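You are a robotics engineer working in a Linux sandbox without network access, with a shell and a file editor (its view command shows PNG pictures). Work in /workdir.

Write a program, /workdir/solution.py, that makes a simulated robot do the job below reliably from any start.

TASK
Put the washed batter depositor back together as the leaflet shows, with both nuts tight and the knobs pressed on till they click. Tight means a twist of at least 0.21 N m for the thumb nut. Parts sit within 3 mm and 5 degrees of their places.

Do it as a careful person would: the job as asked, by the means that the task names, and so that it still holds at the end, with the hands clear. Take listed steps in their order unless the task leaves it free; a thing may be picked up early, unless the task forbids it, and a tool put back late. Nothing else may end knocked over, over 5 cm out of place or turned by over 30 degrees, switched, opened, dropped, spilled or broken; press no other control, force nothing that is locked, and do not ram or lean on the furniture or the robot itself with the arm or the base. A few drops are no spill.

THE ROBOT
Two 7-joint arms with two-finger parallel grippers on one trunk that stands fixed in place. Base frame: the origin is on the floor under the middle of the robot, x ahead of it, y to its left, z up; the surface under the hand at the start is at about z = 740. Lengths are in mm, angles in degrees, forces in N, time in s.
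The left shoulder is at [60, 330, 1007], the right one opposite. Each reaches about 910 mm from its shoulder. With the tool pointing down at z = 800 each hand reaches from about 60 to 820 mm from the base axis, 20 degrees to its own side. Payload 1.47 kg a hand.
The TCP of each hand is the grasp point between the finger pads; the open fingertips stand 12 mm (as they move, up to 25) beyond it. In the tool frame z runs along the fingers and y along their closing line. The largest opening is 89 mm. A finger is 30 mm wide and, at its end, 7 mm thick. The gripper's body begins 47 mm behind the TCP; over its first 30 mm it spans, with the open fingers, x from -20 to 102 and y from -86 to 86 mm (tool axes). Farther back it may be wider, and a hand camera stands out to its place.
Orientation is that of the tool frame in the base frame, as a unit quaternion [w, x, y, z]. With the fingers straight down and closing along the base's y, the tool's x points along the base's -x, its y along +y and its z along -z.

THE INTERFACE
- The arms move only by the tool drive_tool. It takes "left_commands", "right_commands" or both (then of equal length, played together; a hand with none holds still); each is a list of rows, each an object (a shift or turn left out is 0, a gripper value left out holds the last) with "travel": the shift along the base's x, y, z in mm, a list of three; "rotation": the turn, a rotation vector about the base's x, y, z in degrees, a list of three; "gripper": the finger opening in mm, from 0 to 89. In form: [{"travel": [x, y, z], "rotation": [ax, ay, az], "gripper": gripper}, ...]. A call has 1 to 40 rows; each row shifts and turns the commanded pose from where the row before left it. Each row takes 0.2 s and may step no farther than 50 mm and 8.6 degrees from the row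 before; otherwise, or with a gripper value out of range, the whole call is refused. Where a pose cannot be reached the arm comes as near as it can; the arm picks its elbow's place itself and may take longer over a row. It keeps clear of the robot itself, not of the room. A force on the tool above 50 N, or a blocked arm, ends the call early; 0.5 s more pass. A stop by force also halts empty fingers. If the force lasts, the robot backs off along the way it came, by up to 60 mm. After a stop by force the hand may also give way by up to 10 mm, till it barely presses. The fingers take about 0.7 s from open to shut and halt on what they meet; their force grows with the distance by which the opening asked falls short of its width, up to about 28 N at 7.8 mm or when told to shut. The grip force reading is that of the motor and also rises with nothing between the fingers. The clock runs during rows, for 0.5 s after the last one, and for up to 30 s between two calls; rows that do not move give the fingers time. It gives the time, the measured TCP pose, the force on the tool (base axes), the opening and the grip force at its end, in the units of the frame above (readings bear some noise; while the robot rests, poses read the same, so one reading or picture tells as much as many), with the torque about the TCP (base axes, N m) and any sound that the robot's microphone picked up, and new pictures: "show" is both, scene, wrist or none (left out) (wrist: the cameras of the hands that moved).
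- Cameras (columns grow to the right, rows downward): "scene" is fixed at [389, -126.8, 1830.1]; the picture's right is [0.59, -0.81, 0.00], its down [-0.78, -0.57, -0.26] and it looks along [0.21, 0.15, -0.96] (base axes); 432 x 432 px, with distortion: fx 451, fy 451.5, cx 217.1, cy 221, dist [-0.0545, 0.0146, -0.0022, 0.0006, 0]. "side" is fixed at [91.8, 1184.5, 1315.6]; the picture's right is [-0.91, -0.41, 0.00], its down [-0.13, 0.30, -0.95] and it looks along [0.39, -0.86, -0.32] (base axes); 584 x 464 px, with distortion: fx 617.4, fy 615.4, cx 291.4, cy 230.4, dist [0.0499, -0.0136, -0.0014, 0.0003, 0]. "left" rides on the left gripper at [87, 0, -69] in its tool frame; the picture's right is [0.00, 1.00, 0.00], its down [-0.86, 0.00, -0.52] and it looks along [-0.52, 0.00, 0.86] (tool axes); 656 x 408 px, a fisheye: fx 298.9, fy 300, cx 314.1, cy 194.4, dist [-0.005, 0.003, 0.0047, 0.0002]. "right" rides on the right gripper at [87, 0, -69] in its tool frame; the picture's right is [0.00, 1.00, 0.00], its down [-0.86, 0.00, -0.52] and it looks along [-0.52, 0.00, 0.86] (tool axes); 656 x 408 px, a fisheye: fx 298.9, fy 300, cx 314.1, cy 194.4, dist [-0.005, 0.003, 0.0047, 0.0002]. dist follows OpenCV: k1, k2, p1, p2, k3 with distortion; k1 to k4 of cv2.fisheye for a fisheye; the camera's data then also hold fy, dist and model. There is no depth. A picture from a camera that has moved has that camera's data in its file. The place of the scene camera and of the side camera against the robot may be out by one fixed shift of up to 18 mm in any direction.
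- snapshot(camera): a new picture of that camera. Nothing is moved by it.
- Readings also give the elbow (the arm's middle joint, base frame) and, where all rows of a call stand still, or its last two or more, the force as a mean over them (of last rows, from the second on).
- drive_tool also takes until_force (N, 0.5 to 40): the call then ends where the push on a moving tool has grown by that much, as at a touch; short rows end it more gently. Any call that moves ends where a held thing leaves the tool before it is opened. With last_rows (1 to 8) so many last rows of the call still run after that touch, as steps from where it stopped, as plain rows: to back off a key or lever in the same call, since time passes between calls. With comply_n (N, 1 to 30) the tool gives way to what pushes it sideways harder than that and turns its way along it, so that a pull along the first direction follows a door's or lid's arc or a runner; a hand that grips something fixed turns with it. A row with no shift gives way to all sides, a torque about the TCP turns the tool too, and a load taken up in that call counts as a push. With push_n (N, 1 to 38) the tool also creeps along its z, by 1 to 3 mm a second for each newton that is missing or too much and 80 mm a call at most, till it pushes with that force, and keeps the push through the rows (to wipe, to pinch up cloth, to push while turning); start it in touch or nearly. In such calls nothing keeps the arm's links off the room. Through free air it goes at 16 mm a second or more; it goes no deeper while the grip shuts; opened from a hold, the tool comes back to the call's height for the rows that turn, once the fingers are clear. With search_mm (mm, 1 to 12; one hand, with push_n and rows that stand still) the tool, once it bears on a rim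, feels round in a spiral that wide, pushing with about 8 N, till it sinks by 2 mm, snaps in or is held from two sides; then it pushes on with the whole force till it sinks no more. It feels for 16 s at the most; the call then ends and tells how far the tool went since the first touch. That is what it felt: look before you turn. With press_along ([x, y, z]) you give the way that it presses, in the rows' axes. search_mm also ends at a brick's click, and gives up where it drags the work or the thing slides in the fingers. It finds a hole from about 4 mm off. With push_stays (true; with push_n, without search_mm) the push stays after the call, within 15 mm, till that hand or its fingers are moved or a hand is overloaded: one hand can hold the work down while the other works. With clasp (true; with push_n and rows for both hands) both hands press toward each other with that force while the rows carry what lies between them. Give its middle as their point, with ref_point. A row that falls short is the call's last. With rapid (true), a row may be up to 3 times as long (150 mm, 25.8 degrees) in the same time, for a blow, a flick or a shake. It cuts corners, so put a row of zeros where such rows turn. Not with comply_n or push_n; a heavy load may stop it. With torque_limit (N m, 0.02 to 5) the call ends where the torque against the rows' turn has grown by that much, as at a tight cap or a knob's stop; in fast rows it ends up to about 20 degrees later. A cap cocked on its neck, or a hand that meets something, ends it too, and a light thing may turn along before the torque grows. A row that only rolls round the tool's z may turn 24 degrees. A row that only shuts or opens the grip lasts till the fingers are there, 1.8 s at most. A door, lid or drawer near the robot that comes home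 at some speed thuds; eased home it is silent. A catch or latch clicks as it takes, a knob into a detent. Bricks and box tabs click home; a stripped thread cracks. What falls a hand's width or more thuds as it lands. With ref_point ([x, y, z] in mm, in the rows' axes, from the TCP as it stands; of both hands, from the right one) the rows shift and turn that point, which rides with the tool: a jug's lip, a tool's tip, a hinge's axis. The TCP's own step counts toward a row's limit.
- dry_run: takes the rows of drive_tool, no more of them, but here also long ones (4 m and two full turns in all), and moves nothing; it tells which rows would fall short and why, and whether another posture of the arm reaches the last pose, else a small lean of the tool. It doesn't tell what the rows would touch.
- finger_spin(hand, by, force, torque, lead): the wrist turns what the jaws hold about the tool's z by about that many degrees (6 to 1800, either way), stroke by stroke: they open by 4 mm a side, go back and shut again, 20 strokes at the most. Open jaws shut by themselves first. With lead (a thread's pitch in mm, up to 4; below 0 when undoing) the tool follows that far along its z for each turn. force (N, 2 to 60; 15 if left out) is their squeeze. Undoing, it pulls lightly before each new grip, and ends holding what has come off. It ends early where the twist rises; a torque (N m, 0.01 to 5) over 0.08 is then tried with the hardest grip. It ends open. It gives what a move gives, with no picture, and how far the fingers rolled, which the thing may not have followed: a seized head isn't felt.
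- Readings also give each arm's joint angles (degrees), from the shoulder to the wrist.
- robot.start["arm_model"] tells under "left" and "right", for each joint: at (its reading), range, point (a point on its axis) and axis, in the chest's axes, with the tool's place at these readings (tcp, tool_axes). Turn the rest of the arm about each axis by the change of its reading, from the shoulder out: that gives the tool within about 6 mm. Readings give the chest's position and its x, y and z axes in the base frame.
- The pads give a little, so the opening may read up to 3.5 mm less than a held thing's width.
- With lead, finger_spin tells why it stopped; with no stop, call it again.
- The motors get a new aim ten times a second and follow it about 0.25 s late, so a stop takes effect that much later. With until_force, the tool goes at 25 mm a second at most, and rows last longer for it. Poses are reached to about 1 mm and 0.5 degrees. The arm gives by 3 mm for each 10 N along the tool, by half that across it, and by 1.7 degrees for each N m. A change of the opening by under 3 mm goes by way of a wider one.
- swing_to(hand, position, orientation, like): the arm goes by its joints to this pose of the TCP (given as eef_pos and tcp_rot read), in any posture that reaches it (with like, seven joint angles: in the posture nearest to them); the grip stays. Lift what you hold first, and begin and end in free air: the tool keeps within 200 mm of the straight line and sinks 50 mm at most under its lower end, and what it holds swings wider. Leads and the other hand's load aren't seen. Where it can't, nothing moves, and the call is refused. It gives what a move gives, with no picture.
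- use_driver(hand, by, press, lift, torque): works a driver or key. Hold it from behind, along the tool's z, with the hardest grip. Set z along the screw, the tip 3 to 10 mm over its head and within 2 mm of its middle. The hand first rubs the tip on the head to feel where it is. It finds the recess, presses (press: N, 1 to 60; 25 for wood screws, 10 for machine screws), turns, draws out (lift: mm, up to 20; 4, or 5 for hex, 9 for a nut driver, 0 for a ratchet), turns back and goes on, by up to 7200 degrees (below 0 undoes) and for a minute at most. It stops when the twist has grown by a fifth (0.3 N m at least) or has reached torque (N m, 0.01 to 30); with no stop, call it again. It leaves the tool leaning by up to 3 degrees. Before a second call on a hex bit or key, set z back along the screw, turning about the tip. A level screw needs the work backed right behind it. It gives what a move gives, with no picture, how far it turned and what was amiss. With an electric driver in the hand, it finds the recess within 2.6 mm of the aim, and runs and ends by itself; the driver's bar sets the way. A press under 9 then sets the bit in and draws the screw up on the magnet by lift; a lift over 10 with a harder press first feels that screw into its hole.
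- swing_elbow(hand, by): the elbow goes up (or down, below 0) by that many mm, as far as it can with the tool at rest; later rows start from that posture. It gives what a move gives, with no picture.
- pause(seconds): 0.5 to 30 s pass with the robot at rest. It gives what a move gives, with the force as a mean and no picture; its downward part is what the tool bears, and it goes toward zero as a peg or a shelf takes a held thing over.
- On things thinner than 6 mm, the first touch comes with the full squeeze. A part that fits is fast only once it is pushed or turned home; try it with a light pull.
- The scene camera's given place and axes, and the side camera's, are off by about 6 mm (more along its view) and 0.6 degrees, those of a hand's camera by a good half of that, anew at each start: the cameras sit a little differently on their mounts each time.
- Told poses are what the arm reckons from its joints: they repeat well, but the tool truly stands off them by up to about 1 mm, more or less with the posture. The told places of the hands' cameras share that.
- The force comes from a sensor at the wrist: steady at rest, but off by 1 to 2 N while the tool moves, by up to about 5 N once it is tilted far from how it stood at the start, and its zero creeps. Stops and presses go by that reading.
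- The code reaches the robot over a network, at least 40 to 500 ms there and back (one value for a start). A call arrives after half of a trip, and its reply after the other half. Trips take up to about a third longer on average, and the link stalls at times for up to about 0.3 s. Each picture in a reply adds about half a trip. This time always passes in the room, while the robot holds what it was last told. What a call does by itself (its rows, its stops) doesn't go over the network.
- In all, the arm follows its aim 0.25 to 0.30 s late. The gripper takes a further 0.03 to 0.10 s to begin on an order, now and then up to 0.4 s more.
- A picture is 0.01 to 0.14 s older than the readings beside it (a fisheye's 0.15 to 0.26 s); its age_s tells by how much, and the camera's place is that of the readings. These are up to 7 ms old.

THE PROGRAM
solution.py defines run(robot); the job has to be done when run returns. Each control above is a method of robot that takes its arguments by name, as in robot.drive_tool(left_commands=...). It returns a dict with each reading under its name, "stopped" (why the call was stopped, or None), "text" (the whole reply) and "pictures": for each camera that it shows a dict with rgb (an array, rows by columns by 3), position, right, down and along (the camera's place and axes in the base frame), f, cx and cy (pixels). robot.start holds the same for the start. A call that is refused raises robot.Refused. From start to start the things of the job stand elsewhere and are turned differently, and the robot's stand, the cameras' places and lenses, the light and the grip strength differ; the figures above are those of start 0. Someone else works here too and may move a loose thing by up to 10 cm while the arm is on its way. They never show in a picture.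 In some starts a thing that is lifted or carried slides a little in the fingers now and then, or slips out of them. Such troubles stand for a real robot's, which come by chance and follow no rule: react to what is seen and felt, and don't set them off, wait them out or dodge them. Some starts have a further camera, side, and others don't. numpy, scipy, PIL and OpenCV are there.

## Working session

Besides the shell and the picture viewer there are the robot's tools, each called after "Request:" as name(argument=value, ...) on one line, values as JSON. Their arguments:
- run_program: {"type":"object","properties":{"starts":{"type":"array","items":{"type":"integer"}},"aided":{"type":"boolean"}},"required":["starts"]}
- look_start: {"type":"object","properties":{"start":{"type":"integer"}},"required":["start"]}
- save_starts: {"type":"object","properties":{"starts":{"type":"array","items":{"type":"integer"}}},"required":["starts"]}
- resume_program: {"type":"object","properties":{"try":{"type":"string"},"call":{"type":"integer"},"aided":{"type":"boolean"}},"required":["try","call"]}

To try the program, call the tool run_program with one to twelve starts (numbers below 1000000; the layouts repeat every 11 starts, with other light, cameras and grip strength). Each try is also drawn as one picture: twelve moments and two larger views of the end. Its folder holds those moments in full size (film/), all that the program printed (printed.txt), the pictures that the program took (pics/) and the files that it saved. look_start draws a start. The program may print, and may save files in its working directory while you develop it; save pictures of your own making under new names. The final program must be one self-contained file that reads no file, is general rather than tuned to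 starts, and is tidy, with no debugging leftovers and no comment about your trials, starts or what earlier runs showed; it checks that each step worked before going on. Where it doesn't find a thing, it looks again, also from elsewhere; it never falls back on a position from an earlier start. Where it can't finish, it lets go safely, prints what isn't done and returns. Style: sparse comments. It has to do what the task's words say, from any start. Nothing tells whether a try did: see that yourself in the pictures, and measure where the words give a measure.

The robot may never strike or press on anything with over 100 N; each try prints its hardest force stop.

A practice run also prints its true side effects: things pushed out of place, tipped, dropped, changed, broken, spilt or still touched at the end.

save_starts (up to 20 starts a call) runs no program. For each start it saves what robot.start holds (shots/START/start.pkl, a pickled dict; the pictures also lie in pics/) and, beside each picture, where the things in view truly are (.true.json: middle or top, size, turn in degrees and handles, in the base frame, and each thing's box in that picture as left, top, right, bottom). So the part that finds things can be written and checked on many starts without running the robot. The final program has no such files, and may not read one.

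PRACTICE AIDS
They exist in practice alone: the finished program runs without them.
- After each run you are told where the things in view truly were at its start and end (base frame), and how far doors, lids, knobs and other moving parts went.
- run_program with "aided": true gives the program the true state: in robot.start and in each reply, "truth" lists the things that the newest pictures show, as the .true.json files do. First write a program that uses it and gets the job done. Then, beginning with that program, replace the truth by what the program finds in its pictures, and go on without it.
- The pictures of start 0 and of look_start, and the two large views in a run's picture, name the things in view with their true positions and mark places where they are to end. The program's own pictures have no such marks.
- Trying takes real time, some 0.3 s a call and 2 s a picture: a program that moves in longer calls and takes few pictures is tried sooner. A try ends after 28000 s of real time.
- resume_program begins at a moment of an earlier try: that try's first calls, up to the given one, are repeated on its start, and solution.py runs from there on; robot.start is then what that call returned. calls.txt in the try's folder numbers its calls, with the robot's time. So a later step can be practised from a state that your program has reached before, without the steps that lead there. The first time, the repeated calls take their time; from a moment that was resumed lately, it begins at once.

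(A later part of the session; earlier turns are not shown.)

View /workdir/end037_wrist.png

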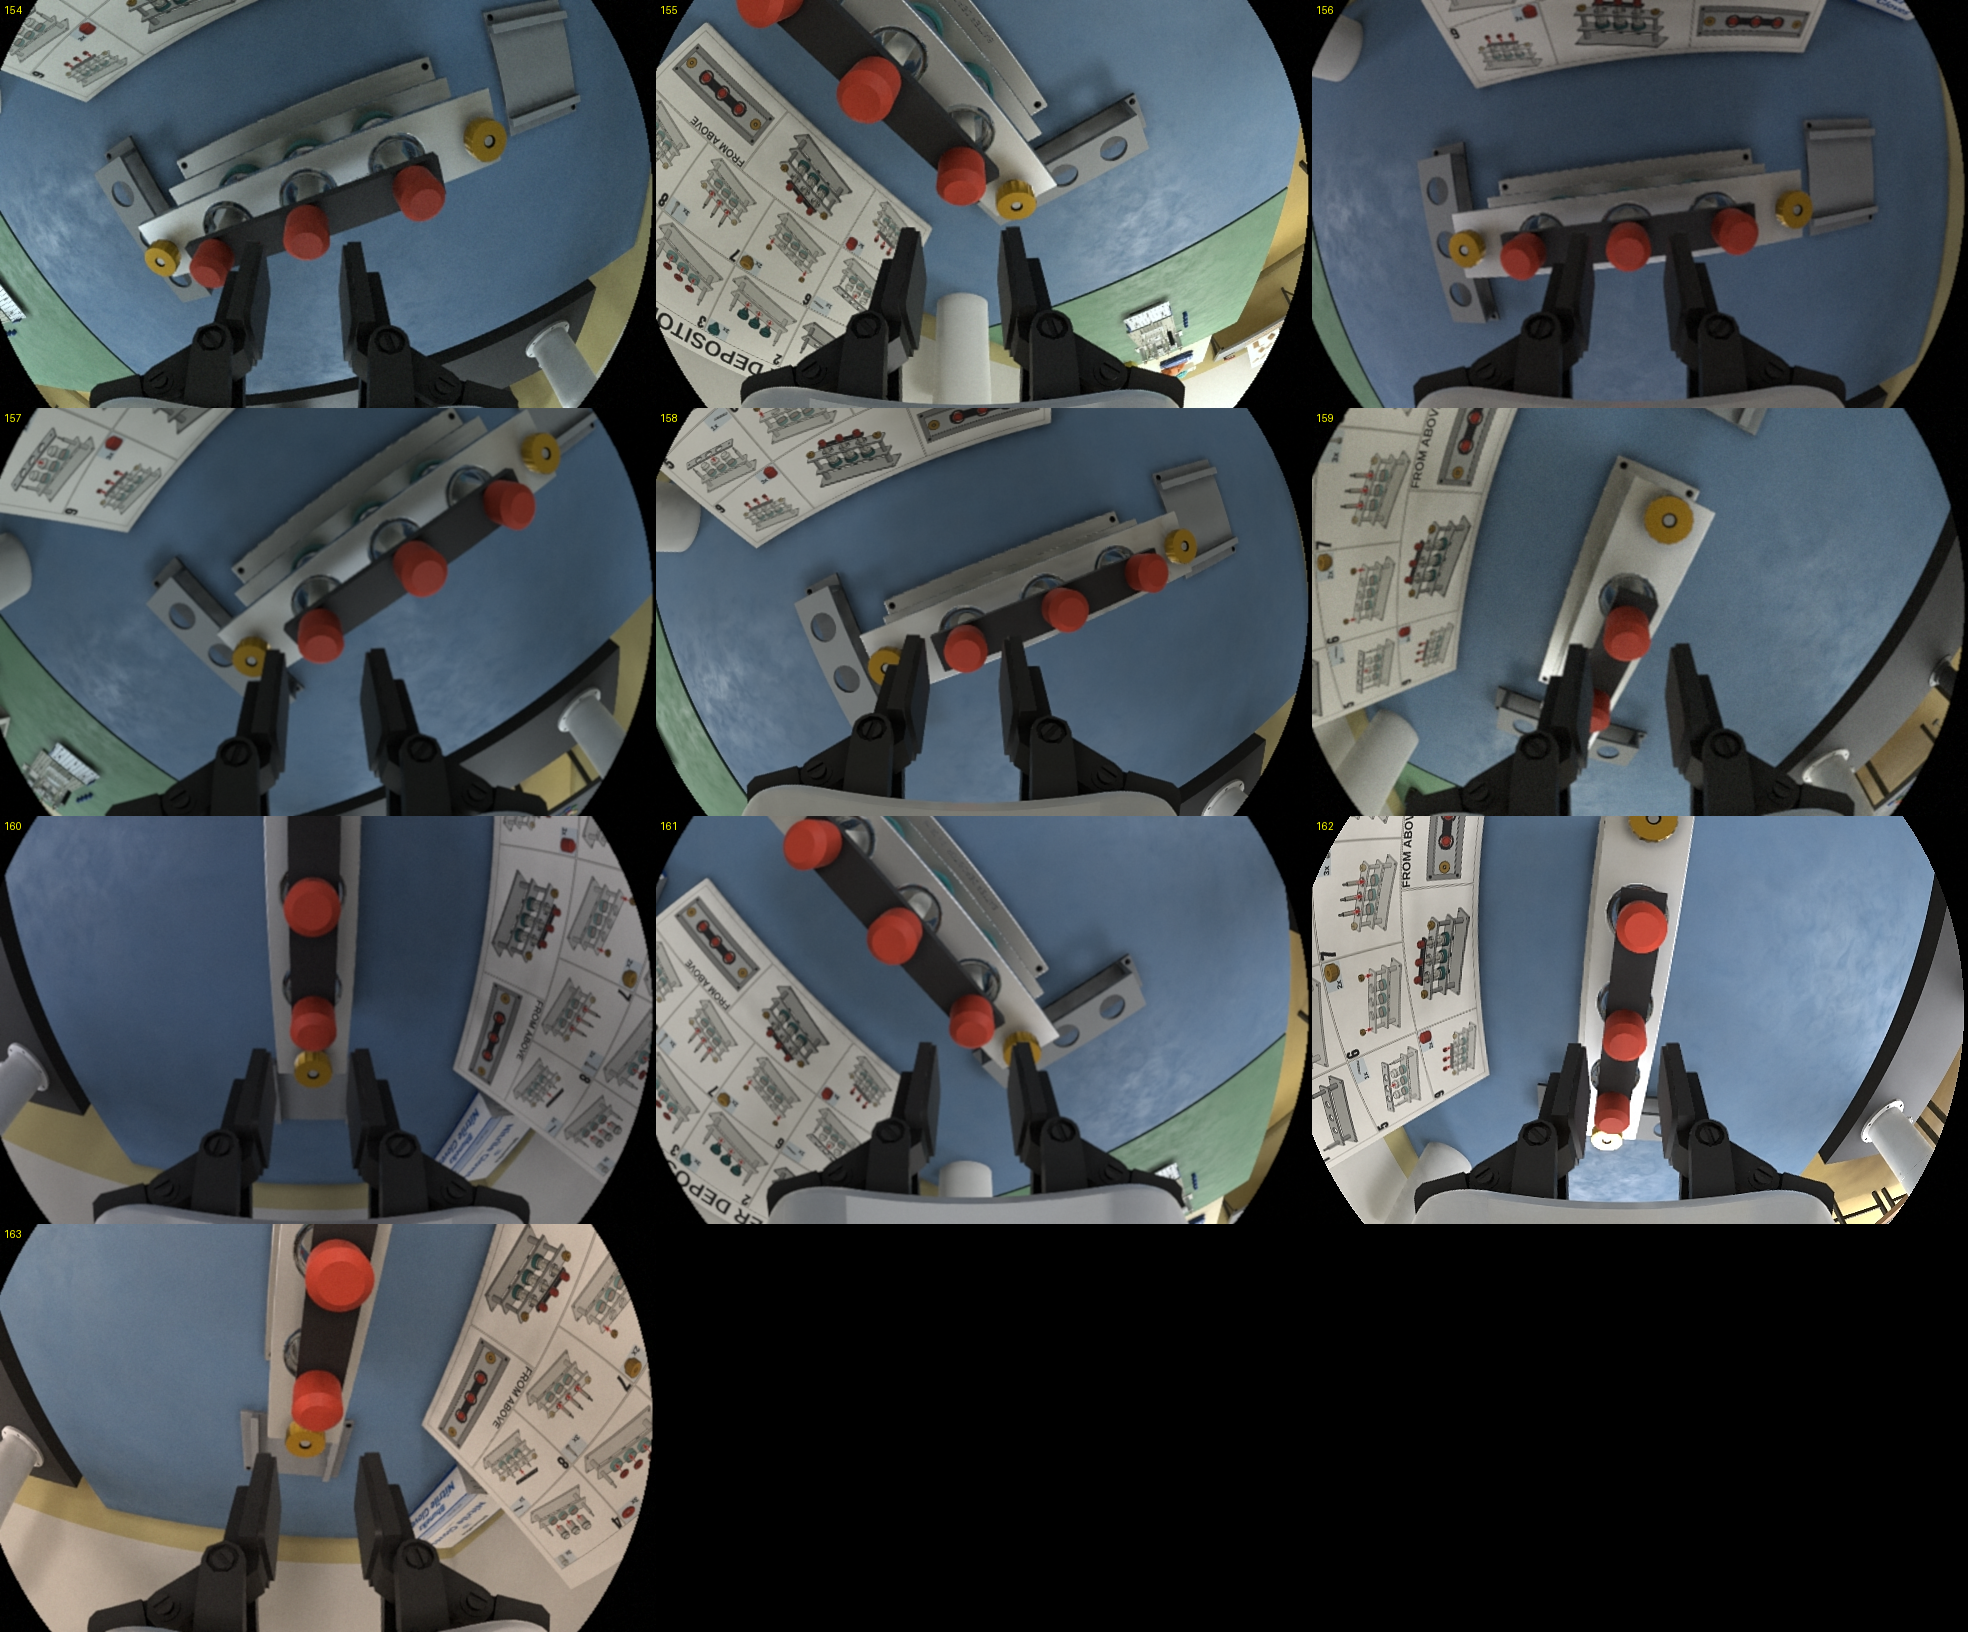

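```bash
cd /workdir; for s in $(seq 154 163); do echo "== $s"; cat runs/037_start$s/printed.txt; cmp solution.py runs/037_start$s/solution.py; done; python3 -m py_compile solution.py && echo ok
```

```text
== 154
A piston is not fitted yet: it does not sit in its place.
The depositor is put together.
== 155
The depositor is put together.
== 156
A ring is not fitted yet: it has moved.
A barrel is not fitted yet: it slipped from the fingers.
The depositor is put together.
== 157
A nut is not fitted yet: it slipped from the fingers.
The depositor is put together.
== 158
A nut is not fitted yet: it is not where it was.
The depositor is put together.
== 159
A bar is not fitted yet: it slipped from the fingers.
The depositor is put together.
== 160
A nozzle is not fitted yet: it slipped from the fingers.
A nut is not fitted yet: it slipped from the fingers.
A bar is not fitted yet: it slipped from the fingers.
The depositor is put together.
== 161
The depositor is put together.
== 162
The depositor is put together.
== 163
A nozzle is not fitted yet: it has moved.
The depositor is put together.
ok
```

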